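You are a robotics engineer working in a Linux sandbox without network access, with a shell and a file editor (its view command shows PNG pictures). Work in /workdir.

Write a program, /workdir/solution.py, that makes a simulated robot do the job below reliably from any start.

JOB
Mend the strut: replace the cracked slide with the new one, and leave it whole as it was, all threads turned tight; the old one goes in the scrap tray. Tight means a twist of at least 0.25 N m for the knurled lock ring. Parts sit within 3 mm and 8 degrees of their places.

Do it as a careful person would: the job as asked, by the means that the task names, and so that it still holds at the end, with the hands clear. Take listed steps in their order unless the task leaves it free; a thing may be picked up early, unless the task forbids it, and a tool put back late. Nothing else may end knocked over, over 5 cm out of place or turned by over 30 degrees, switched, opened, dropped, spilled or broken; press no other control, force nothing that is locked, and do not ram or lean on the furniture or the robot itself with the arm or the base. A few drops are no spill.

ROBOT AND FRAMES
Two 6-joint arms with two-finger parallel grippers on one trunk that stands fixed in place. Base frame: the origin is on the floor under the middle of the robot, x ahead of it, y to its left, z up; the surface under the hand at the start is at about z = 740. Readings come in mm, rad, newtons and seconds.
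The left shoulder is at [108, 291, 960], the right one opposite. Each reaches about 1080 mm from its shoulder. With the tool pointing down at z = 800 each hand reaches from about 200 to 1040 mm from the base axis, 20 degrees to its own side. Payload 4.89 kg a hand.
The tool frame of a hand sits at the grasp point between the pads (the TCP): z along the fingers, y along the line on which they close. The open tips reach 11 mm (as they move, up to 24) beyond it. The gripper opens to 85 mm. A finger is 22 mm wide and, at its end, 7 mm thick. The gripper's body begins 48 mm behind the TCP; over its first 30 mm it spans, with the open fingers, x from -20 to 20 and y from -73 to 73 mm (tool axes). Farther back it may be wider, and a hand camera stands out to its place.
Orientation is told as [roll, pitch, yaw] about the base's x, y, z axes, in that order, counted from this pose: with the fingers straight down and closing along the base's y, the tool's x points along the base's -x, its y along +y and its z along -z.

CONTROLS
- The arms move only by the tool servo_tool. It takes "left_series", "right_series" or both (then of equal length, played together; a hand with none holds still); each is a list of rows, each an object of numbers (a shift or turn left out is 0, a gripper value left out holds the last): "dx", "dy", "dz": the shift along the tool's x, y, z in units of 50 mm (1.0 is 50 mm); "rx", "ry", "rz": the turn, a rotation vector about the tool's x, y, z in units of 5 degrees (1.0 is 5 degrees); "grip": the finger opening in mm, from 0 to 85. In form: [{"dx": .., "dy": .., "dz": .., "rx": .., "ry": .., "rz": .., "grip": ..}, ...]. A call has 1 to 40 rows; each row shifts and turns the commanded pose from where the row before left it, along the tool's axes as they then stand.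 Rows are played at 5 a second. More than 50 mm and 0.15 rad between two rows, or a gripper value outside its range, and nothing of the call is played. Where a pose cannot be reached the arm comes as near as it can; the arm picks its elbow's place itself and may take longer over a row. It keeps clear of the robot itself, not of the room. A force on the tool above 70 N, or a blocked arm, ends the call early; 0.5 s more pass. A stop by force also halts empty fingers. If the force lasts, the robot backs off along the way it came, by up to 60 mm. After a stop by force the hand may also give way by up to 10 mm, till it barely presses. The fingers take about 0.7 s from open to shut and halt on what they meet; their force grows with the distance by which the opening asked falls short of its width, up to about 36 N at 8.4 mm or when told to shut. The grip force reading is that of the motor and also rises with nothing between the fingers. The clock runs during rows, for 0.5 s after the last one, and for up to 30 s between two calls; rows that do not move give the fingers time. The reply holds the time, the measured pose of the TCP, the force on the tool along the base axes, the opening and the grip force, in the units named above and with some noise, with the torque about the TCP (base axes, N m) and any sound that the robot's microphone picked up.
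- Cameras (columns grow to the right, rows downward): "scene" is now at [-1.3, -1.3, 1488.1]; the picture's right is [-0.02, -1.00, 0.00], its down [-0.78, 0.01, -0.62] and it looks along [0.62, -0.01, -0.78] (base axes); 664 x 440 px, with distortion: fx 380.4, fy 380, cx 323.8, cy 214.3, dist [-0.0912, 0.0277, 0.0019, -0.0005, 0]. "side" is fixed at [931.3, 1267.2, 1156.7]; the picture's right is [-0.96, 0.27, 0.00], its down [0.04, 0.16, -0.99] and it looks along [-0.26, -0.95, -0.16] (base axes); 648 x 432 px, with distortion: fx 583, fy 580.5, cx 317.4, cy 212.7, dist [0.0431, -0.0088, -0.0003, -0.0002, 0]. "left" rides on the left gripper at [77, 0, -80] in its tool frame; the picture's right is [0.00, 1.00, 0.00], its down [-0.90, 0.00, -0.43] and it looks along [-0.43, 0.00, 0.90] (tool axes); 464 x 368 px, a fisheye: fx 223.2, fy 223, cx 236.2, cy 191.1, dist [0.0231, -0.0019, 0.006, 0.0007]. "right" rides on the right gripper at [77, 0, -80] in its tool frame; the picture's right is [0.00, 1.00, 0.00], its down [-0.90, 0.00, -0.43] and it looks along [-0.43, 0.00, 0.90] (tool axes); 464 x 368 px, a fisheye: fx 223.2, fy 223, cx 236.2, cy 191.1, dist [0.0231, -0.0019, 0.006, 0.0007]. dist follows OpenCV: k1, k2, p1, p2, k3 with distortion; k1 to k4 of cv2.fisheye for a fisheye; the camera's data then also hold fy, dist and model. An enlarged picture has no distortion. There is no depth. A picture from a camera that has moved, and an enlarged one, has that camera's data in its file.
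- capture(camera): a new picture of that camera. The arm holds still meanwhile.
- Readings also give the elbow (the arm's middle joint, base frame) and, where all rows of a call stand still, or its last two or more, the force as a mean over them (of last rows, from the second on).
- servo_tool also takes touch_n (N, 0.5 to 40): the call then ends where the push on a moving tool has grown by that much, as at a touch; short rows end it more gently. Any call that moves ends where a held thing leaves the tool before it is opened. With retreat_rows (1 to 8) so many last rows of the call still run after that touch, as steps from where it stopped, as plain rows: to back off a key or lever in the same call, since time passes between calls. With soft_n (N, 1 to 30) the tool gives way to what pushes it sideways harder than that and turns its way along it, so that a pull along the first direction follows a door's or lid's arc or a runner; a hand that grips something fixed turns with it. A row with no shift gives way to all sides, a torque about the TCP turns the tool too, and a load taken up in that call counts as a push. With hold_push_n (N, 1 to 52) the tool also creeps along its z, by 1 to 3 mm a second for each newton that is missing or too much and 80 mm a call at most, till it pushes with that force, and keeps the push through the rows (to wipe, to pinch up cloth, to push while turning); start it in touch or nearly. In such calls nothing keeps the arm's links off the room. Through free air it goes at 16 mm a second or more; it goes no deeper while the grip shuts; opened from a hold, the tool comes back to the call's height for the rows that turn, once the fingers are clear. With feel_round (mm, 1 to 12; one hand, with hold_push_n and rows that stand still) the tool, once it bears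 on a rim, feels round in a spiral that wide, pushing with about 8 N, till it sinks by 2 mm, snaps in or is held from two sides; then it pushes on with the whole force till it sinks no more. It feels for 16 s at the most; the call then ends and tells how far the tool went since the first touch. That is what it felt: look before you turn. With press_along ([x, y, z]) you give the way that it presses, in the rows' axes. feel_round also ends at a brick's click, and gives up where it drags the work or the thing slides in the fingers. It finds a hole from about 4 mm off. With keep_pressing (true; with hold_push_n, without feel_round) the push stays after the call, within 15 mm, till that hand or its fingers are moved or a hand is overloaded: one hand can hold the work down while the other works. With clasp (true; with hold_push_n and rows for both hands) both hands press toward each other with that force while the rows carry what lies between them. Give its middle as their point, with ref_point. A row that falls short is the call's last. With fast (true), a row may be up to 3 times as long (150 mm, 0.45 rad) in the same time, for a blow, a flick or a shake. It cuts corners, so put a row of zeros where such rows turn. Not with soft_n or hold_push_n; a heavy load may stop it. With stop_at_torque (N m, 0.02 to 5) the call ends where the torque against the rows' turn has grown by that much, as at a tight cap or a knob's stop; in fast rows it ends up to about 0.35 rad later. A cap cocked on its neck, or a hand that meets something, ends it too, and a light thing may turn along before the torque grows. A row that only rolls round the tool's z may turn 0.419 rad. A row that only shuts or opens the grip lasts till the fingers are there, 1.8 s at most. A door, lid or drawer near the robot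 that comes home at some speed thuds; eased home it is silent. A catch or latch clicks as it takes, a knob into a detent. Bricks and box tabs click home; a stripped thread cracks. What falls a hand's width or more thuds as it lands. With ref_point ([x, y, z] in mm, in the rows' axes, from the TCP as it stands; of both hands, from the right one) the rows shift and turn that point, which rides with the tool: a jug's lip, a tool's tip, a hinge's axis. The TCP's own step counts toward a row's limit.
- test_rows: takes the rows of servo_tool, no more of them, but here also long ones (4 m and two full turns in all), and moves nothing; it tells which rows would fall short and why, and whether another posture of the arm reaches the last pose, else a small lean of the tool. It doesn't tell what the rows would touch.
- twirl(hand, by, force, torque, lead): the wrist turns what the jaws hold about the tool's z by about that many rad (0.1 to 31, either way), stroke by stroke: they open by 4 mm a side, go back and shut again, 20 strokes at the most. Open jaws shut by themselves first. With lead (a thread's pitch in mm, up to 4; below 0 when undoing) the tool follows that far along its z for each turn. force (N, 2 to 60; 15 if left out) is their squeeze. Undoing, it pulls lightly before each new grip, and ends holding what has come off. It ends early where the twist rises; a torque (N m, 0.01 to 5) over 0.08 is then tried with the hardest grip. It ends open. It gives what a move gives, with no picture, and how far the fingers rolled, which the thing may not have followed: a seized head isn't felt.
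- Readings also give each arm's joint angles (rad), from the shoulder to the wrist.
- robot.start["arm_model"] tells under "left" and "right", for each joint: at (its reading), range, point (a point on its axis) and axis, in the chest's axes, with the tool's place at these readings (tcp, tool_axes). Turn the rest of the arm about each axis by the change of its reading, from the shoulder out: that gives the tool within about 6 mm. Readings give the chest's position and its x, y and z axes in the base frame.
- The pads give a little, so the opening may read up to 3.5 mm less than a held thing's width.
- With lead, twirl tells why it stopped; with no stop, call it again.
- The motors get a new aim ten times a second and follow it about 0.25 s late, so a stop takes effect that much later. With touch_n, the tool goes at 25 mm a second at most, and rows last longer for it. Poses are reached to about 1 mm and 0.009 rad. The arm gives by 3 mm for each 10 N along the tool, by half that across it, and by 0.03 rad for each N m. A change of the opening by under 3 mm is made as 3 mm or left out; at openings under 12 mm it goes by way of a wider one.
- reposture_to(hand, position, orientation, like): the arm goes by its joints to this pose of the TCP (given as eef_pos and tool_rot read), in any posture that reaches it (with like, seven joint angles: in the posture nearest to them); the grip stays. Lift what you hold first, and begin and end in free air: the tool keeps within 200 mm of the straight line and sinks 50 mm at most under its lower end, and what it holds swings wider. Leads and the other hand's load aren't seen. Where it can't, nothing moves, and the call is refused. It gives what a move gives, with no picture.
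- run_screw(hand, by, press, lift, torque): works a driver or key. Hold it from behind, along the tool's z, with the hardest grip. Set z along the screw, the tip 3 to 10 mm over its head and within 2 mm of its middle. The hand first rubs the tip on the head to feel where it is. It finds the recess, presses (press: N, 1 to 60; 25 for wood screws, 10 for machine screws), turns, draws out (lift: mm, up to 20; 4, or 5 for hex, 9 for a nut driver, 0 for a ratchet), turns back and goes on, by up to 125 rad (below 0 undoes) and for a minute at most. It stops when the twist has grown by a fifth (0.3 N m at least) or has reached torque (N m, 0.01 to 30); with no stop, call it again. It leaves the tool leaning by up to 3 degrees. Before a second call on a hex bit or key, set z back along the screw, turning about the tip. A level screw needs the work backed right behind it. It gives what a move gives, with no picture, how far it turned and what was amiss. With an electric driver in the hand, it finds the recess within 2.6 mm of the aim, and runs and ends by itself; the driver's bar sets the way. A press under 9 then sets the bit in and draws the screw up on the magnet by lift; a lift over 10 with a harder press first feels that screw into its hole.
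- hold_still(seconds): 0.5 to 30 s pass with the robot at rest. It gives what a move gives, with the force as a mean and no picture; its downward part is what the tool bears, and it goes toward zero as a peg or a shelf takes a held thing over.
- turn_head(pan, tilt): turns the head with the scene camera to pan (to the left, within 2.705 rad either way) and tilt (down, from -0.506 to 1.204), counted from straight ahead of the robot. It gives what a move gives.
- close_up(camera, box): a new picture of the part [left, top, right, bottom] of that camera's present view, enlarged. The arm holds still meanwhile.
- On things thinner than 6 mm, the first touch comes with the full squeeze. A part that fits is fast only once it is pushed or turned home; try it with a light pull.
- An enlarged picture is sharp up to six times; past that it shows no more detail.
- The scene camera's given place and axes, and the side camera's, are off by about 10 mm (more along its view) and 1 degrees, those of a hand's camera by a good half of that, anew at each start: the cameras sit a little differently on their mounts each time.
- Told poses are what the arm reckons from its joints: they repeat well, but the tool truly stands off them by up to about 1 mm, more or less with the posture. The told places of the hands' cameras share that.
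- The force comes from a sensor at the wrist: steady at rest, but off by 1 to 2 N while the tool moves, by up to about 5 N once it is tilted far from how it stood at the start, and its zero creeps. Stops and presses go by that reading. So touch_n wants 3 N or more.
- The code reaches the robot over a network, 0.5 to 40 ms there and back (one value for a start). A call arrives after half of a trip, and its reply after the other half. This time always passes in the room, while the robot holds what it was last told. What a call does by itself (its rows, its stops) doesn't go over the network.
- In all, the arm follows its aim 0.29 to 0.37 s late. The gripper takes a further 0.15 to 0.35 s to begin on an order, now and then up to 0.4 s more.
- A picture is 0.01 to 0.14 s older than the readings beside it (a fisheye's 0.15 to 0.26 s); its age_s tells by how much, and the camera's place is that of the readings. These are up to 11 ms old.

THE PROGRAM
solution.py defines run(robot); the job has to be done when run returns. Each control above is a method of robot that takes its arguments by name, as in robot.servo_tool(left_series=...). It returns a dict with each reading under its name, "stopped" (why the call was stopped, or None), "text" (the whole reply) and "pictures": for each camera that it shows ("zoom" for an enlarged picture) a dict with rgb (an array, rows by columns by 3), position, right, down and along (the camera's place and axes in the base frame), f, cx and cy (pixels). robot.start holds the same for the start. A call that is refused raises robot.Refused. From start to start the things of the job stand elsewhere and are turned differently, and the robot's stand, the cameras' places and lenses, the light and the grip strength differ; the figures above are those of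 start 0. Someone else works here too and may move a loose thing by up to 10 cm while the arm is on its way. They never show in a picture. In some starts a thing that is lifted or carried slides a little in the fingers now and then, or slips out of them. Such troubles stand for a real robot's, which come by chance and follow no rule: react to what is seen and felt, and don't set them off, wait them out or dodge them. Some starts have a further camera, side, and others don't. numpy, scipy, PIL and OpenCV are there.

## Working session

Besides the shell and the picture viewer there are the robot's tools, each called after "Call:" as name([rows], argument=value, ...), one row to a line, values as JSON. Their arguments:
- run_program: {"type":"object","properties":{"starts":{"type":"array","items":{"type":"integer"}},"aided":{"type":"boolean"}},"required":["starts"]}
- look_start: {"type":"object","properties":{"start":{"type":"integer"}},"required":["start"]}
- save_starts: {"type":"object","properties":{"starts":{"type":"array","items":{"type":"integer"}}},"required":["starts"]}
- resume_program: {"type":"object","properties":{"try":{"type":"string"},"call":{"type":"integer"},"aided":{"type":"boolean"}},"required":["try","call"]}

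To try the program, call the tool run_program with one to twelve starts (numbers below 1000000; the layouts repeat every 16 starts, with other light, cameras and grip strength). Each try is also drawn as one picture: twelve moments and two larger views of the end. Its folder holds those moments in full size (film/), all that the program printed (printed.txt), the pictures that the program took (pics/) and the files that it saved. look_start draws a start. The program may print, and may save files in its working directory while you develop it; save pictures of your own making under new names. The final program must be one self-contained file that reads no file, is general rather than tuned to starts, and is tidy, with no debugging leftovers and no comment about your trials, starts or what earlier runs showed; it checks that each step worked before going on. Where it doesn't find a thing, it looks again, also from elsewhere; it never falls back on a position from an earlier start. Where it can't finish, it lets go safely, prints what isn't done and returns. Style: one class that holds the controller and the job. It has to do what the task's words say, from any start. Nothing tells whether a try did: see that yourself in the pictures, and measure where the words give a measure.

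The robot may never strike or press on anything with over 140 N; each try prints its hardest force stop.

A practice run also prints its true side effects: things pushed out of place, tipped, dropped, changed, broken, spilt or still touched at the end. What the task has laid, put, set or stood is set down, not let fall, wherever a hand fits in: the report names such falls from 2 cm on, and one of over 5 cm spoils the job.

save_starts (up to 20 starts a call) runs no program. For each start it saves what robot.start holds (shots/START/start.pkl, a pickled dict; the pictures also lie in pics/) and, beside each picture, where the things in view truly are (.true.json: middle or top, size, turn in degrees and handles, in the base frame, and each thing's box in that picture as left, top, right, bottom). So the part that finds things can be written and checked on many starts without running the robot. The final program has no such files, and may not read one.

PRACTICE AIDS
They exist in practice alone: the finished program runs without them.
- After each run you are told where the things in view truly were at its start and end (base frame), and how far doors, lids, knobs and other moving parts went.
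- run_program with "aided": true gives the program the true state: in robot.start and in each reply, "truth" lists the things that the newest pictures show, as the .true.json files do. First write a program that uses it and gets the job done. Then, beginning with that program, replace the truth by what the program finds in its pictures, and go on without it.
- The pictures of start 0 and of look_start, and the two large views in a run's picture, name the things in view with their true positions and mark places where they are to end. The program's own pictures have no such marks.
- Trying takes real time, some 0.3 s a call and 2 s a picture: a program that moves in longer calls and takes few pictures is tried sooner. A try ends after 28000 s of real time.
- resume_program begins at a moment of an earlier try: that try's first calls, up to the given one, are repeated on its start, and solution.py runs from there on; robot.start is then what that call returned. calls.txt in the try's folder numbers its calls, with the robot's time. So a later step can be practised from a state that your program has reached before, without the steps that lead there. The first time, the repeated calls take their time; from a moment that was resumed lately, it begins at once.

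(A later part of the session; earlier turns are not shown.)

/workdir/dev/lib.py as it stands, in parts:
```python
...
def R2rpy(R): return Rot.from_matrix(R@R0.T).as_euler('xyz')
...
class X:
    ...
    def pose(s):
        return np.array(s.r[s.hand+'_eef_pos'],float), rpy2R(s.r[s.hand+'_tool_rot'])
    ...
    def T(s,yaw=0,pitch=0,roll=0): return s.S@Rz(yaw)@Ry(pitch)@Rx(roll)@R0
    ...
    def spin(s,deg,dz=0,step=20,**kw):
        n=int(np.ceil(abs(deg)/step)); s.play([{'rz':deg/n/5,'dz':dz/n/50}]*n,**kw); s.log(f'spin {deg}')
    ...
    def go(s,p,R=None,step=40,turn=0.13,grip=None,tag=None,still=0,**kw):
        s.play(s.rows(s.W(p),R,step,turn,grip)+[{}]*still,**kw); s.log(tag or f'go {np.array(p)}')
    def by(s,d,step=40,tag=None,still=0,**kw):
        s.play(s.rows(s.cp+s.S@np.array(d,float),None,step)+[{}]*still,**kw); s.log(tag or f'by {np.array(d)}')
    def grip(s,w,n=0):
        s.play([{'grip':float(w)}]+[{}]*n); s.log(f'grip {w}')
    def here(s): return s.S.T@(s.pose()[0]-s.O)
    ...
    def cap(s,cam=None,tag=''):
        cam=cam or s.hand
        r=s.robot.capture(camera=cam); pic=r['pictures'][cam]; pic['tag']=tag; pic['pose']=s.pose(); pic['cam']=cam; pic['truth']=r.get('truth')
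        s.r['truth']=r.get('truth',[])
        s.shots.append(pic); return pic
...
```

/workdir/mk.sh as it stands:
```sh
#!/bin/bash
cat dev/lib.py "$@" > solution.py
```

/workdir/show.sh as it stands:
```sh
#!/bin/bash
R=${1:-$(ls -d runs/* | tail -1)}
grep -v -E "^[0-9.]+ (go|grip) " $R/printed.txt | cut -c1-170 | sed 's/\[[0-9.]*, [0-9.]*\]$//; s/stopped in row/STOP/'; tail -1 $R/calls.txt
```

Call:
resume_program(try="runs/011_start9", call=225, aided=true)

```text
start 9: the program ran to its end; ended at 378 s after 66 calls; force stops 0; side effects: none; picture: runs/014_start9/film.png
truly, at the start (base frame, mm): new slide middle [886.0, 484.0, 755.0], turned 31.0 degrees; brace tube middle [777.0, 218.0, 808.0], turned -135.0 degrees; brace pin middle [703.0, 159.0, 808.0], turned -135.0 degrees; spacer sleeve middle [689.0, 131.0, 833.0], turned -135.0 degrees; strap collar middle [682.0, 124.0, 851.0], turned -135.0 degrees; knurled lock ring middle [689.0, 131.0, 866.0], turned -135.0 degrees; eye cap middle [689.0, 131.0, 907.0], turned -135.0 degrees; cracked slide middle [699.0, 140.0, 807.0], turned -135.0 degrees; scrap tray top [459.0, -78.0, 744.0], turned -132.0 degrees; scrap tray middle [459.0, -78.0, 755.0], turned -132.0 degrees; set screw box middle [679.0, -269.0, 762.0], turned -138.0 degrees; strut leaflet middle [900.0, 40.0, 873.0], turned -142.0 degrees
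truly, at the end (base frame, mm): new slide middle [886.0, 484.0, 755.0], turned 31.0 degrees; brace tube middle [780.0, 216.0, 818.0], turned -132.0 degrees; brace pin middle [704.0, 161.0, 808.0], turned -142.0 degrees; spacer sleeve middle [689.0, 131.0, 833.0], turned -139.0 degrees; strap collar middle [681.0, 137.0, 851.0], turned 149.0 degrees; knurled lock ring middle [689.0, 131.0, 866.0], turned -118.0 degrees; eye cap middle [598.0, 195.0, 767.0], turned -135.0 degrees; cracked slide middle [699.0, 140.0, 807.0], turned -139.0 degrees; scrap tray top [459.0, -78.0, 744.0], turned -132.0 degrees; strut leaflet middle [900.0, 40.0, 873.0], turned -142.0 degrees; scrap tray middle [459.0, -78.0, 755.0], turned -132.0 degrees; set screw box middle [679.0, -269.0, 762.0], turned -138.0 degrees
-0.7 142.5] rpy [0 0.1 -90.4] F [-0.7 -0.4 2.9] M [0.06 -0.08 0.04] w 38.0 g 32.0 
    T strap collar [-10.9 0.7 111] -137.0 2 [844.0, 859.0]
    T knurled lock ring [-0.3 0 127] 45.0 0 [859.0, 875.0]
359.9 grip 48: p [0 -0.6 141.5] rpy [0 0.1 -89.9] F [-0.8 -0.1 0.8] M [-0.01 -0.12 0] w 48.1 g 0.1 
362.3 spin -180: p [0.2 -0.6 141.5] rpy [-0.1 -0.1 89.9] F [-0.8 -0.1 1.2] M [0 -0.11 -0.02] w 48.1 g 0.0 
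364.4 grip 0: p [0 -0.6 141.6] rpy [0 -0.1 89.9] F [-0.5 0.2 1.1] M [-0.04 -0.04 -0.02] w 38.0 g 31.6 
368.8 spin 180: p [-0.1 -0.1 140.7] rpy [0 -0.1 -72.9] F [0.3 -0.4 1] M [0.04 -0.02 -0.22] w 38.0 g 31.1 stopped in row 15 (left hand): the torque grew by the amount asked; the commanded pose is now the measured one
    T strap collar [-2.4 9.2 111] 150.0 0 [844.0, 858.0]
    T knurled lock ring [-0.3 0 126] -117.0 0 [858.0, 874.0]
369.7 spin 20: p [-0.1 -0.1 140.7] rpy [0 -0.1 -72.5] F [0.7 -0.3 -0.2] M [0.03 0.07 -0.21] w 38.0 g 31.4 stopped in row 2 (left hand): the torque grew by the amount asked; the commanded pose is now the measured one
371.0 still: p [-0.1 -0.1 140.7] rpy [0 -0.1 -72.3] F [0.7 -0.3 -0.3] M [0.04 0.04 -0.19] w 38.0 g 31.7 
    T strap collar [-2.4 9.2 111] 150.0 0 [844.0, 858.0]
    T knurled lock ring [-0.3 0 126] -117.0 0 [858.0, 874.0]
371.9 spin 20: p [-0.1 -0.1 140.7] rpy [0 -0.1 -73] F [-0.1 -0.4 0.3] M [0.03 -0.04 -0.21] w 38.0 g 31.4 stopped in row 2 (left hand): the torque grew by the amount asked; the commanded pose is now the measured one
373.2 still: p [-0.1 -0.1 140.7] rpy [0 -0.1 -72.8] F [-0.4 0.2 0.3] M [-0.04 -0.11 -0.2] w 38.0 g 30.8 
    T strap collar [-1.7 9.9 111] 150.0 0 [844.0, 858.0]
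    T knurled lock ring [-0.3 0 126] -118.0 0 [858.0, 874.0]
374.2 spin 20: p [-0.1 -0.1 140.7] rpy [0 -0.1 -73.6] F [-0.4 -0.1 0.3] M [0.01 -0.09 -0.22] w 38.0 g 31.6 stopped in row 3 (left hand): the torque grew by the amount asked; the commanded pose is now the measured one
375.4 still: p [-0.1 -0.1 140.7] rpy [0 -0.1 -73.4] F [-0.7 0.7 1.4] M [-0.02 -0.08 -0.23] w 38.0 g 31.9 
    T strap collar [-1.7 9.9 111] 149.0 0 [844.0, 858.0]
    T knurled lock ring [-0.3 0 126] -118.0 0 [858.0, 874.0]
376.5 grip 50: p [-0.1 -0.1 140.7] rpy [0 -0.1 -72.9] F [-0.3 0.3 0.1] M [-0.07 -0.04 -0.01] w 50.0 g 0.0 
    T strap collar [-1.7 9.9 111] 149.0 0 [844.0, 858.0]
    T knurled lock ring [-0.3 0 126] -118.0 0 [858.0, 874.0]
377.8 by [ 0  0 90]: p [-0.3 0.1 230.5] rpy [0 -0.1 -72.9] F [-0.1 -0.1 0.5] M [0.01 -0.02 -0.02] w 50.0 g 0.0
```

```bash
cd /workdir; ./show.sh | grep -v "spin -180" | head -30
```

```text
    T spacer sleeve [-0.3 0 94] -132.0 3 
    T strap collar [-10.2 0 112] -136.0 3 
    T knurled lock ring [-0.3 0 130] -135.0 0 
320.8 spin 180: p [-0.1 -0.8 148.4] rpy [-0.1 0.3 -90.2] F [-0.1 -0.7 3.3] M [-0.05 0.13 0.02] w 38.0 g 32.3 
    T strap collar [-10.2 0 112] -136.0 3 
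    T knurled lock ring [-0.3 0 130] 46.0 0 
329.9 spin 180: p [0.1 -0.6 146.7] rpy [0 0 -90.1] F [-0.4 -0.3 3] M [0.04 -0.04 0.02] w 38.0 g 32.1 
    T strap collar [-10.2 0 112] -136.0 3 
    T knurled lock ring [-0.3 0 129] -134.0 0 
339.6 spin 180: p [0 -0.4 145.1] rpy [-0.1 0 -90.1] F [0.2 0.4 3.2] M [-0.04 0.04 0.02] w 38.0 g 31.9 
    T strap collar [-10.2 0 112] -136.0 3 
    T knurled lock ring [-0.3 0 128] 45.0 0 
349.2 spin 180: p [-0.1 0 143.6] rpy [0 -0.1 -90.1] F [0.1 0.2 2.8] M [0 -0.04 0.02] w 38.0 g 32.0 
    T strap collar [-10.2 0 112] -136.0 3 
    T knurled lock ring [-0.3 0 127] -135.0 0 
358.6 spin 180: p [-0.1 -0.7 142.5] rpy [0 0.1 -90.4] F [-0.7 -0.4 2.9] M [0.06 -0.08 0.04] w 38.0 g 32.0 
    T strap collar [-10.9 0.7 111] -137.0 2 
    T knurled lock ring [-0.3 0 127] 45.0 0 
368.8 spin 180: p [-0.1 -0.1 140.7] rpy [0 -0.1 -72.9] F [0.3 -0.4 1] M [0.04 -0.02 -0.22] w 38.0 g 31.1 STOP 15 (left hand): the torque grew by the amount aske
    T strap collar [-2.4 9.2 111] 150.0 0 
    T knurled lock ring [-0.3 0 126] -117.0 0 
369.7 spin 20: p [-0.1 -0.1 140.7] rpy [0 -0.1 -72.5] F [0.7 -0.3 -0.2] M [0.03 0.07 -0.21] w 38.0 g 31.4 STOP 2 (left hand): the torque grew by the amount aske
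371.0 still: p [-0.1 -0.1 140.7] rpy [0 -0.1 -72.3] F [0.7 -0.3 -0.3] M [0.04 0.04 -0.19] w 38.0 g 31.7 
    T strap collar [-2.4 9.2 111] 150.0 0 
    T knurled lock ring [-0.3 0 126] -117.0 0 
371.9 spin 20: p [-0.1 -0.1 140.7] rpy [0 -0.1 -73] F [-0.1 -0.4 0.3] M [0.03 -0.04 -0.21] w 38.0 g 31.4 STOP 2 (left hand): the torque grew by the amount asked
373.2 still: p [-0.1 -0.1 140.7] rpy [0 -0.1 -72.8] F [-0.4 0.2 0.3] M [-0.04 -0.11 -0.2] w 38.0 g 30.8 
    T strap collar [-1.7 9.9 111] 150.0 0 
    T knurled lock ring [-0.3 0 126] -118.0 0 
374.2 spin 20: p [-0.1 -0.1 140.7] rpy [0 -0.1 -73.6] F [-0.4 -0.1 0.3] M [0.01 -0.09 -0.22] w 38.0 g 31.6 STOP 3 (left hand): the torque grew by the amount ask
```

```bash
cd /workdir
grep -n " 15.8 s" runs/008_start9/calls.txt
cat > dev/e11.py <<'EOF'
def run(robot):
    x=X(robot,'left',(689.2,131.2),45)
    log=x.log; x.log=lambda t:None
    def rep(tag):
        x.cap(); T={t['name']:t for t in x.r['truth']}
        print(tag,'z',x.here()[2].round(1),'yaw',round(np.degrees(R2rpy(x.S.T@x.pose()[1]))[2]),'Fz',x.r['left_ft_force'][2],'Mz',x.r['left_ft_torque'][2],[(T[n]['yaw'],T[n]['tilt']) for n in('knurled lock ring','strap collar','spacer sleeve','cracked slide') if n in T],'STOP' if x.r['stopped'] else '')
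    x.go([0,0,230],x.T(-90),grip=52); x.go([0,0,147],x.T(-90),still=2); rep('open'); x.grip(0); rep('shut')
    for a in (-3,-3,-4,-10,-10,-30,-30,-45,-45): x.spin(a,step=3); rep(a)
    for a in (45,45,30,30,10,10,5,5,3,3,3): x.spin(a,step=3,stop_at_torque=.4); rep(a)
    x.by([0,0,2],still=2); rep('pull')
    for a in (-10,-30,-50,-90): x.spin(a,step=10); rep(a)
    for a in (90,50,20,10,10,5): x.spin(a,step=10,stop_at_torque=.4); rep(a)
EOF
./mk.sh dev/e11.py
```

```text
12:12 15.8 s servo_tool
```

```bash
cd /workdir; ls; ls dev runs; cat dev/lib.py; cat dev/e11.py; cat mk.sh show.sh mont.py
```

```text
dev
mk.sh
mont.py
pics
runs
shots
show.sh
solution.py
start0
view
dev:
e1.py
e10.py
e11.py
e2.py
e3.py
e4.py
e5.py
e6.py
e7.py
e8.py
e9.py
lib.py

runs:
002_start15
003_start1
004_start0
005_start0
006_start0
007_start0
008_start9
009_start9
010_start9
011_start9
012_start0
013_start0
014_start9
import numpy as np, pickle, cv2
from scipy.spatial.transform import Rotation as Rot
R0=np.diag([-1.,1.,-1.])
def rpy2R(r): return Rot.from_euler('xyz',r).as_matrix()@R0
def R2rpy(R): return Rot.from_matrix(R@R0.T).as_euler('xyz')
def Rz(a): return Rot.from_euler('z',a,degrees=True).as_matrix()
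def Ry(a): return Rot.from_euler('y',a,degrees=True).as_matrix()
def Rx(a): return Rot.from_euler('x',a,degrees=True).as_matrix()
np.set_printoptions(precision=2,suppress=True,linewidth=200)
class X:
    def __init__(s,robot,hand,post,yaw):
        s.robot=robot; s.hand=hand; s.r=robot.start
        s.O=np.array([post[0],post[1],740.]); s.S=Rz(yaw)
        s.shots=[]; s.cp,s.cR=s.pose(); s.n=1
    def pose(s):
        return np.array(s.r[s.hand+'_eef_pos'],float), rpy2R(s.r[s.hand+'_tool_rot'])
    def W(s,p): return s.O+s.S@np.array(p,float)
    def T(s,yaw=0,pitch=0,roll=0): return s.S@Rz(yaw)@Ry(pitch)@Rx(roll)@R0
    def rows(s,p,R,step=40,turn=0.13,grip=None,frm=None):
        p0,Ra=frm if frm is not None else (s.cp,s.cR)
        if R is None: R=Ra
        rv=Rot.from_matrix(Ra.T@R).as_rotvec()
        n=int(max(1,np.ceil(np.linalg.norm(p-p0)/step),np.ceil(np.linalg.norm(rv)/turn)))
        out=[]
        for k in range(n):
            Rk=Ra@Rot.from_rotvec(rv*k/n).as_matrix()
            d=Rk.T@(p-p0)/n/50; a=np.degrees(rv/n)/5
            row=dict(dx=d[0],dy=d[1],dz=d[2],rx=a[0],ry=a[1],rz=a[2])
            if grip is not None: row['grip']=grip
            out.append({k:float(v) for k,v in row.items()})
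        return out
    def play(s,rows,**kw):
        for k in range(0,len(rows),40):
            s.r=s.robot.servo_tool(**{s.hand+'_series':rows[k:k+40]},**kw)
            for row in rows[k:k+40]:
                s.cp=s.cp+s.cR@np.array([row.get(a,0) for a in('dx','dy','dz')])*50
                s.cR=s.cR@Rot.from_rotvec(np.radians([row.get(a,0)*5 for a in('rx','ry','rz')])).as_matrix()
            s.sync(bool(s.r['stopped']) or 'hold_push_n' in kw or 'soft_n' in kw)
            if s.r['stopped']: break
        return s.r
    def sync(s,hard=True):
        p,R=s.pose(); F=R.T@np.array(s.r[s.hand+'_ft_force'])
        load=np.linalg.norm(F)
        if load>3: p=p-R@(F*[.15,.15,.3])
        if hard or (load<3 and np.linalg.norm(p-s.cp)>2): s.n=0
        elif load>3: return
        s.n+=1; g=max(1/s.n,0.2)
        s.cp=s.cp+g*(p-s.cp); s.cR=s.cR@Rot.from_rotvec(g*Rot.from_matrix(s.cR.T@R).as_rotvec()).as_matrix()
    def tip(s,p,R,d): return np.array(p,float)-s.S.T@R[:,2]*d
    def look(s,*n): s.cap(); s.truth(*n)
    def spin(s,deg,dz=0,step=20,**kw):
        n=int(np.ceil(abs(deg)/step)); s.play([{'rz':deg/n/5,'dz':dz/n/50}]*n,**kw); s.log(f'spin {deg}')
    def twirl(s,**kw):
        s.r=s.robot.twirl(hand=s.hand,**kw); s.sync(); s.log(f'twirl {kw}')
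    def go(s,p,R=None,step=40,turn=0.13,grip=None,tag=None,still=0,**kw):
        s.play(s.rows(s.W(p),R,step,turn,grip)+[{}]*still,**kw); s.log(tag or f'go {np.array(p)}')
    def by(s,d,step=40,tag=None,still=0,**kw):
        s.play(s.rows(s.cp+s.S@np.array(d,float),None,step)+[{}]*still,**kw); s.log(tag or f'by {np.array(d)}')
    def grip(s,w,n=0):
        s.play([{'grip':float(w)}]+[{}]*n); s.log(f'grip {w}')
    def here(s): return s.S.T@(s.pose()[0]-s.O)
    def log(s,tag):
        np.set_printoptions(precision=2,suppress=True,formatter={'float':lambda v:f'{v:.4g}' if abs(v)>=.01 else '0'})
        r=s.r; h=s.hand; p,R=s.pose()
        extra=[l for l in r['text'].split('\n') if not l.startswith(('t:','left','right','chest','head'))]
        print(f"{r['t']:.1f} {tag}: p",s.here().round(1),'rpy',np.degrees(R2rpy(s.S.T@R)).round(1),'F',(s.S.T@np.array(r[h+'_ft_force'])).round(1),'M',(s.S.T@np.array(r[h+'_ft_torque'])).round(2),'w',r[h+'_gripper_width'],'g',r[h+'_grip_force'],' | '.join(e[:110] for e in extra))
    def truth(s,*names):
        for t in s.r.get('truth',[]):
            if 'centre' in t and (not names or any(n in t['name'] for n in names)):
                print('    T',t['name'],(s.S.T@(np.array(t['centre'])-s.O)).round(1),t['yaw'],t['tilt'],t['foot_top_z'])
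    def cap(s,cam=None,tag=''):
        cam=cam or s.hand
        r=s.robot.capture(camera=cam); pic=r['pictures'][cam]; pic['tag']=tag; pic['pose']=s.pose(); pic['cam']=cam; pic['truth']=r.get('truth')
        s.r['truth']=r.get('truth',[])
        s.shots.append(pic); return pic
    def zoom(s,p,size,cam=None,tag='',base=None):
        cam=cam or s.hand
        if base is None:
            if cam==s.hand:
                q,R=s.pose(); base=dict(s.robot.start['pictures'].get(cam) or HAND)
                base.update(position=q+R@[77,0,-80],right=R@[0,1,0],down=R@[-.9026,0,-.4306],along=R@[-.4306,0,.9026])
            else: base=s.robot.start['pictures'].get(cam) or s.cap(cam)
        c=project(base,s.W(p)[None])[0]; d=np.linalg.norm(s.W(p)-base['position']); h=size/2*base['f']/d
        H,Wd=(368,464) if cam in('left','right') else base['rgb'].shape[:2]
        box=[int(max(0,c[0]-h*Wd/H)),int(max(0,c[1]-h)),int(min(Wd,c[0]+h*Wd/H)),int(min(H,c[1]+h))]
        r=s.robot.close_up(camera=cam,box=box); pic=r['pictures']['zoom']; pic['tag']=tag; pic['pose']=s.pose(); pic['cam']=cam; pic['box']=box
        s.shots.append(pic); return pic
    def save(s): pickle.dump(s.shots,open('shots.pkl','wb'))
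HAND=dict(f=223.2,fy=223.,cx=236.2,cy=191.1,dist=[0.0231,-0.0019,0.006,0.0007],model='fisheye')
def project(c,P):
    d=np.asarray(P,float)-c['position']; x,y,z=d@c['right'],d@c['down'],d@c['along']
    if c.get('model')=='fisheye':
        r=np.hypot(x,y)+1e-9; t=np.arctan2(r,z); k=c['dist']; td=t*(1+k[0]*t**2+k[1]*t**4+k[2]*t**6+k[3]*t**8); a,b=x*td/r,y*td/r
    else:
        a,b=x/z,y/z
        if 'dist' in c:
            k1,k2,p1,p2,k3=c['dist']; r2=a*a+b*b; g=1+k1*r2+k2*r2**2+k3*r2**3
            a,b=a*g+2*p1*a*b+p2*(r2+2*a*a),b*g+p1*(r2+2*b*b)+2*p2*a*b
    return np.stack([c['cx']+c['f']*a,c['cy']+c.get('fy',c['f'])*b],-1)
def run(robot):
    x=X(robot,'left',(689.2,131.2),45)
    log=x.log; x.log=lambda t:None
    def rep(tag):
        x.cap(); T={t['name']:t for t in x.r['truth']}
        print(tag,'z',x.here()[2].round(1),'yaw',round(np.degrees(R2rpy(x.S.T@x.pose()[1]))[2]),'Fz',x.r['left_ft_force'][2],'Mz',x.r['left_ft_torque'][2],[(T[n]['yaw'],T[n]['tilt']) for n in('knurled lock ring','strap collar','spacer sleeve','cracked slide') if n in T],'STOP' if x.r['stopped'] else '')
    x.go([0,0,230],x.T(-90),grip=52); x.go([0,0,147],x.T(-90),still=2); rep('open'); x.grip(0); rep('shut')
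    for a in (-3,-3,-4,-10,-10,-30,-30,-45,-45): x.spin(a,step=3); rep(a)
    for a in (45,45,30,30,10,10,5,5,3,3,3): x.spin(a,step=3,stop_at_torque=.4); rep(a)
    x.by([0,0,2],still=2); rep('pull')
    for a in (-10,-30,-50,-90): x.spin(a,step=10); rep(a)
    for a in (90,50,20,10,10,5): x.spin(a,step=10,stop_at_torque=.4); rep(a)
#!/bin/bash
cat dev/lib.py "$@" > solution.py
#!/bin/bash
R=${1:-$(ls -d runs/* | tail -1)}
grep -v -E "^[0-9.]+ (go|grip) " $R/printed.txt | cut -c1-170 | sed 's/\[[0-9.]*, [0-9.]*\]$//; s/stopped in row/STOP/'; tail -1 $R/calls.txt
import sys
from PIL import Image
out=sys.argv[1]; cols=int(sys.argv[2]); scale=float(sys.argv[3]); fs=sys.argv[4:]
ims=[Image.open(f).convert('RGB') for f in fs]
ims=[im.resize((int(im.width*scale),int(im.height*scale)),Image.LANCZOS) for im in ims]
w=max(i.width for i in ims); h=max(i.height for i in ims)
W=Image.new('RGB',(w*cols,h*((len(ims)+cols-1)//cols)))
for k,im in enumerate(ims): W.paste(im,((k%cols)*w,(k//cols)*h))
W.save(out)
```

Call:
resume_program(try="runs/008_start9", call=12, aided=true)

```text
start 9: the program ran to its end; ended at 77 s after 67 calls; force stops 0; side effects: leg ring is still touched; picture: runs/015_start9/film.png
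truly, at the start (base frame, mm): new slide middle [886.0, 484.0, 755.0], turned 31.0 degrees; brace tube middle [777.0, 218.0, 808.0], turned -135.0 degrees; brace pin middle [703.0, 159.0, 808.0], turned -135.0 degrees; spacer sleeve middle [689.0, 131.0, 833.0], turned -135.0 degrees; strap collar middle [682.0, 124.0, 851.0], turned -135.0 degrees; knurled lock ring middle [689.0, 131.0, 866.0], turned -135.0 degrees; eye cap middle [689.0, 131.0, 907.0], turned -135.0 degrees; cracked slide middle [699.0, 140.0, 807.0], turned -135.0 degrees; scrap tray top [459.0, -78.0, 744.0], turned -132.0 degrees; scrap tray middle [459.0, -78.0, 755.0], turned -132.0 degrees; set screw box middle [679.0, -269.0, 762.0], turned -138.0 degrees; strut leaflet middle [900.0, 40.0, 873.0], turned -142.0 degrees
truly, at the end (base frame, mm): new slide middle [886.0, 484.0, 755.0], turned 31.0 degrees; brace tube middle [777.0, 218.0, 808.0], turned -135.0 degrees; brace pin middle [703.0, 159.0, 808.0], turned -134.0 degrees; spacer sleeve middle [689.0, 131.0, 833.0], turned -135.0 degrees; strap collar middle [682.0, 124.0, 851.0], turned -135.0 degrees; knurled lock ring middle [689.0, 131.0, 866.0], turned -131.0 degrees; eye cap middle [598.0, 195.0, 767.0], turned -135.0 degrees; cracked slide middle [699.0, 140.0, 807.0], turned -135.0 degrees; scrap tray top [459.0, -78.0, 744.0], turned -132.0 degrees; strut leaflet middle [900.0, 40.0, 873.0], turned -142.0 degrees; scrap tray middle [459.0, -78.0, 755.0], turned -132.0 degrees; set screw box middle [679.0, -269.0, 762.0], turned -138.0 degrees
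0, 0), (-135.0, 0), (-135.0, 0)] 
-10 z 147.1 yaw -70 Fz 0.7 Mz -0.19 [(-116.0, 0), (-135.0, 0), (-135.0, 0), (-135.0, 0)] 
-10 z 147.1 yaw -60 Fz 0.8 Mz -0.04 [(-105.0, 0), (-135.0, 0), (-135.0, 0), (-135.0, 0)] 
-30 z 147.3 yaw -30 Fz 0.5 Mz -0.04 [(-76.0, 0), (-135.0, 0), (-135.0, 0), (-135.0, 0)] 
-30 z 147.4 yaw 0 Fz -0.4 Mz -0.07 [(-46.0, 0), (-135.0, 0), (-135.0, 0), (-135.0, 0)] 
-45 z 147.6 yaw 45 Fz 3.2 Mz -0.06 [(-1.0, 0), (-135.0, 0), (-135.0, 0), (-135.0, 0)] 
-45 z 147.8 yaw 90 Fz 3.3 Mz -0.06 [(44.0, 0), (-135.0, 0), (-135.0, 0), (-135.0, 0)] 
45 z 147.6 yaw 45 Fz 2.8 Mz 0.0 [(0.0, 0), (-135.0, 0), (-135.0, 0), (-135.0, 0)] 
45 z 147.4 yaw 0 Fz -0.2 Mz 0.02 [(-45.0, 0), (-135.0, 0), (-135.0, 0), (-135.0, 0)] 
30 z 147.3 yaw -30 Fz 0.2 Mz 0.01 [(-75.0, 0), (-135.0, 0), (-135.0, 0), (-135.0, 0)] 
30 z 147.1 yaw -60 Fz 0.0 Mz 0.03 [(-105.0, 0), (-135.0, 0), (-135.0, 0), (-135.0, 0)] 
10 z 147.1 yaw -70 Fz 0.7 Mz 0.14 [(-115.0, 0), (-135.0, 0), (-135.0, 0), (-135.0, 0)] 
10 z 147.1 yaw -80 Fz 0.0 Mz 0.28 [(-125.0, 0), (-135.0, 0), (-135.0, 0), (-135.0, 0)] 
5 z 147.0 yaw -84 Fz 0.7 Mz 0.33 [(-130.0, 0), (-135.0, 0), (-135.0, 0), (-135.0, 0)] 
5 z 147.0 yaw -89 Fz 1.1 Mz 0.34 [(-135.0, 0), (-135.0, 0), (-135.0, 0), (-135.0, 0)] 
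3 z 147.0 yaw -93 Fz 0.1 Mz 0.31 [(-135.0, 0), (-135.0, 0), (-135.0, 0), (-135.0, 0)] 
3 z 147.0 yaw -96 Fz 0.3 Mz 0.25 [(-135.0, 0), (-135.0, 0), (-135.0, 0), (-135.0, 0)] 
3 z 147.0 yaw -99 Fz -0.3 Mz 0.15 [(-135.0, 0), (-135.0, 0), (-135.0, 0), (-135.0, 0)] 
pull z 147.0 yaw -99 Fz -6.0 Mz 0.13 [(-135.0, 0), (-135.0, 0), (-135.0, 0), (-135.0, 0)] 
-10 z 147.1 yaw -90 Fz -6.2 Mz -0.33 [(-126.0, 0), (-135.0, 0), (-135.0, 0), (-135.0, 0)] 
-30 z 147.2 yaw -59 Fz -5.7 Mz -0.05 [(-95.0, 0), (-135.0, 0), (-135.0, 0), (-135.0, 0)] 
-50 z 147.4 yaw -9 Fz -5.8 Mz -0.06 [(-45.0, 0), (-135.0, 0), (-135.0, 0), (-135.0, 0)] 
-90 z 147.8 yaw 81 Fz -2.9 Mz -0.08 [(45.0, 0), (-135.0, 0), (-135.0, 0), (-135.0, 0)] 
90 z 147.4 yaw -9 Fz -5.9 Mz 0.03 [(-45.0, 0), (-135.0, 0), (-135.0, 0), (-135.0, 0)] 
50 z 147.2 yaw -59 Fz -6.3 Mz 0.03 [(-95.0, 0), (-135.0, 0), (-135.0, 0), (-135.0, 0)] 
20 z 147.1 yaw -79 Fz -5.9 Mz 0.14 [(-115.0, 0), (-135.0, 0), (-135.0, 0), (-135.0, 0)] 
10 z 147.8 yaw -89 Fz -3.9 Mz 0.14 [(-116.0, 0), (-135.0, 0), (-135.0, 0), (-135.0, 0)] 
10 z 147.8 yaw -99 Fz -1.8 Mz 0.26 [(-126.0, 0), (-135.0, 0), (-135.0, 0), (-135.0, 0)] 
5 z 147.8 yaw -103 Fz -2.5 Mz 0.3 [(-131.0, 0), (-135.0, 0), (-135.0, 0), (-135.0, 0)]
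```

View /workdir/start0/pics/000_scene.png

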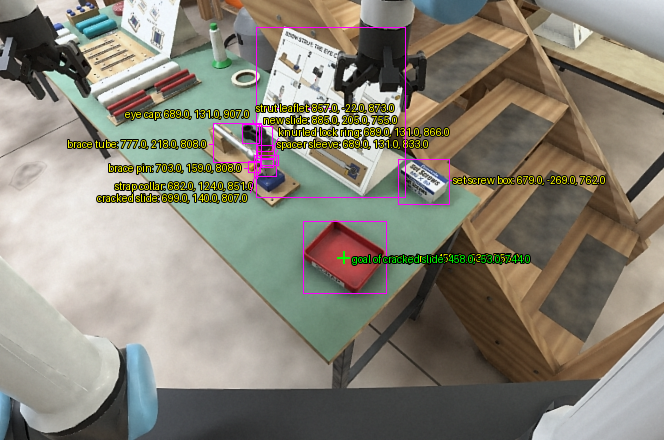

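```bash
cd /workdir; head -20 runs/015_start9/printed.txt | cut -c1-150; tail -30 runs/015_start9/calls.txt | cut -c1-200; ls runs/015_start9 runs/015_start9/pics | head -30
```

```text
open z 146.8 yaw -90 Fz 1.2 Mz -0.01 [(-135.0, 0), (-135.0, 0), (-135.0, 0), (-135.0, 0)] 
shut z 147.0 yaw -90 Fz 1.2 Mz -0.01 [(-135.0, 0), (-135.0, 0), (-135.0, 0), (-135.0, 0)] 
-3 z 147.0 yaw -88 Fz 1.0 Mz -0.35 [(-133.0, 0), (-135.0, 0), (-135.0, 0), (-135.0, 0)] 
-3 z 147.0 yaw -85 Fz 0.6 Mz -0.35 [(-130.0, 0), (-135.0, 0), (-135.0, 0), (-135.0, 0)] 
-4 z 147.1 yaw -81 Fz 0.8 Mz -0.31 [(-126.0, 0), (-135.0, 0), (-135.0, 0), (-135.0, 0)] 
-10 z 147.1 yaw -70 Fz 0.7 Mz -0.19 [(-116.0, 0), (-135.0, 0), (-135.0, 0), (-135.0, 0)] 
-10 z 147.1 yaw -60 Fz 0.8 Mz -0.04 [(-105.0, 0), (-135.0, 0), (-135.0, 0), (-135.0, 0)] 
-30 z 147.3 yaw -30 Fz 0.5 Mz -0.04 [(-76.0, 0), (-135.0, 0), (-135.0, 0), (-135.0, 0)] 
-30 z 147.4 yaw 0 Fz -0.4 Mz -0.07 [(-46.0, 0), (-135.0, 0), (-135.0, 0), (-135.0, 0)] 
-45 z 147.6 yaw 45 Fz 3.2 Mz -0.06 [(-1.0, 0), (-135.0, 0), (-135.0, 0), (-135.0, 0)] 
-45 z 147.8 yaw 90 Fz 3.3 Mz -0.06 [(44.0, 0), (-135.0, 0), (-135.0, 0), (-135.0, 0)] 
45 z 147.6 yaw 45 Fz 2.8 Mz 0.0 [(0.0, 0), (-135.0, 0), (-135.0, 0), (-135.0, 0)] 
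45 z 147.4 yaw 0 Fz -0.2 Mz 0.02 [(-45.0, 0), (-135.0, 0), (-135.0, 0), (-135.0, 0)] 
30 z 147.3 yaw -30 Fz 0.2 Mz 0.01 [(-75.0, 0), (-135.0, 0), (-135.0, 0), (-135.0, 0)] 
30 z 147.1 yaw -60 Fz 0.0 Mz 0.03 [(-105.0, 0), (-135.0, 0), (-135.0, 0), (-135.0, 0)] 
10 z 147.1 yaw -70 Fz 0.7 Mz 0.14 [(-115.0, 0), (-135.0, 0), (-135.0, 0), (-135.0, 0)] 
10 z 147.1 yaw -80 Fz 0.0 Mz 0.28 [(-125.0, 0), (-135.0, 0), (-135.0, 0), (-135.0, 0)] 
5 z 147.0 yaw -84 Fz 0.7 Mz 0.33 [(-130.0, 0), (-135.0, 0), (-135.0, 0), (-135.0, 0)] 
5 z 147.0 yaw -89 Fz 1.1 Mz 0.34 [(-135.0, 0), (-135.0, 0), (-135.0, 0), (-135.0, 0)] 
3 z 147.0 yaw -93 Fz 0.1 Mz 0.31 [(-135.0, 0), (-135.0, 0), (-135.0, 0), (-135.0, 0)] 
50 59.0 s servo_tool
51 59.0 s capture
52 59.8 s servo_tool
53 59.9 s capture
54 60.7 s servo_tool
55 60.8 s capture
56 61.6 s servo_tool
57 61.7 s capture
58 62.9 s servo_tool
59 63.0 s capture
60 63.8 s servo_tool
61 63.9 s capture
62 65.1 s servo_tool
63 65.1 s capture
64 66.8 s servo_tool
65 66.8 s capture
66 69.3 s servo_tool
67 69.3 s capture
68 71.8 s servo_tool
69 71.8 s capture
70 73.5 s servo_tool
71 73.5 s capture
72 74.6 s servo_tool
73 74.6 s capture
74 75.5 s servo_tool
75 75.5 s capture
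76 76.4 s servo_tool
77 76.4 s capture
78 77.3 s servo_tool
79 77.3 s capture
runs/015_start9:
calls.txt
film
film.png
pics
printed.txt
solution.py

runs/015_start9/pics:
019_left.json
019_left.png
021_left.json
021_left.png
023_left.json
023_left.png
025_left.json
025_left.png
028_left.json
028_left.png
030_left.json
030_left.png
032_left.json
032_left.png
035_left.json
035_left.png
037_left.json
037_left.png
040_left.json
040_left.png
042_left.json
```

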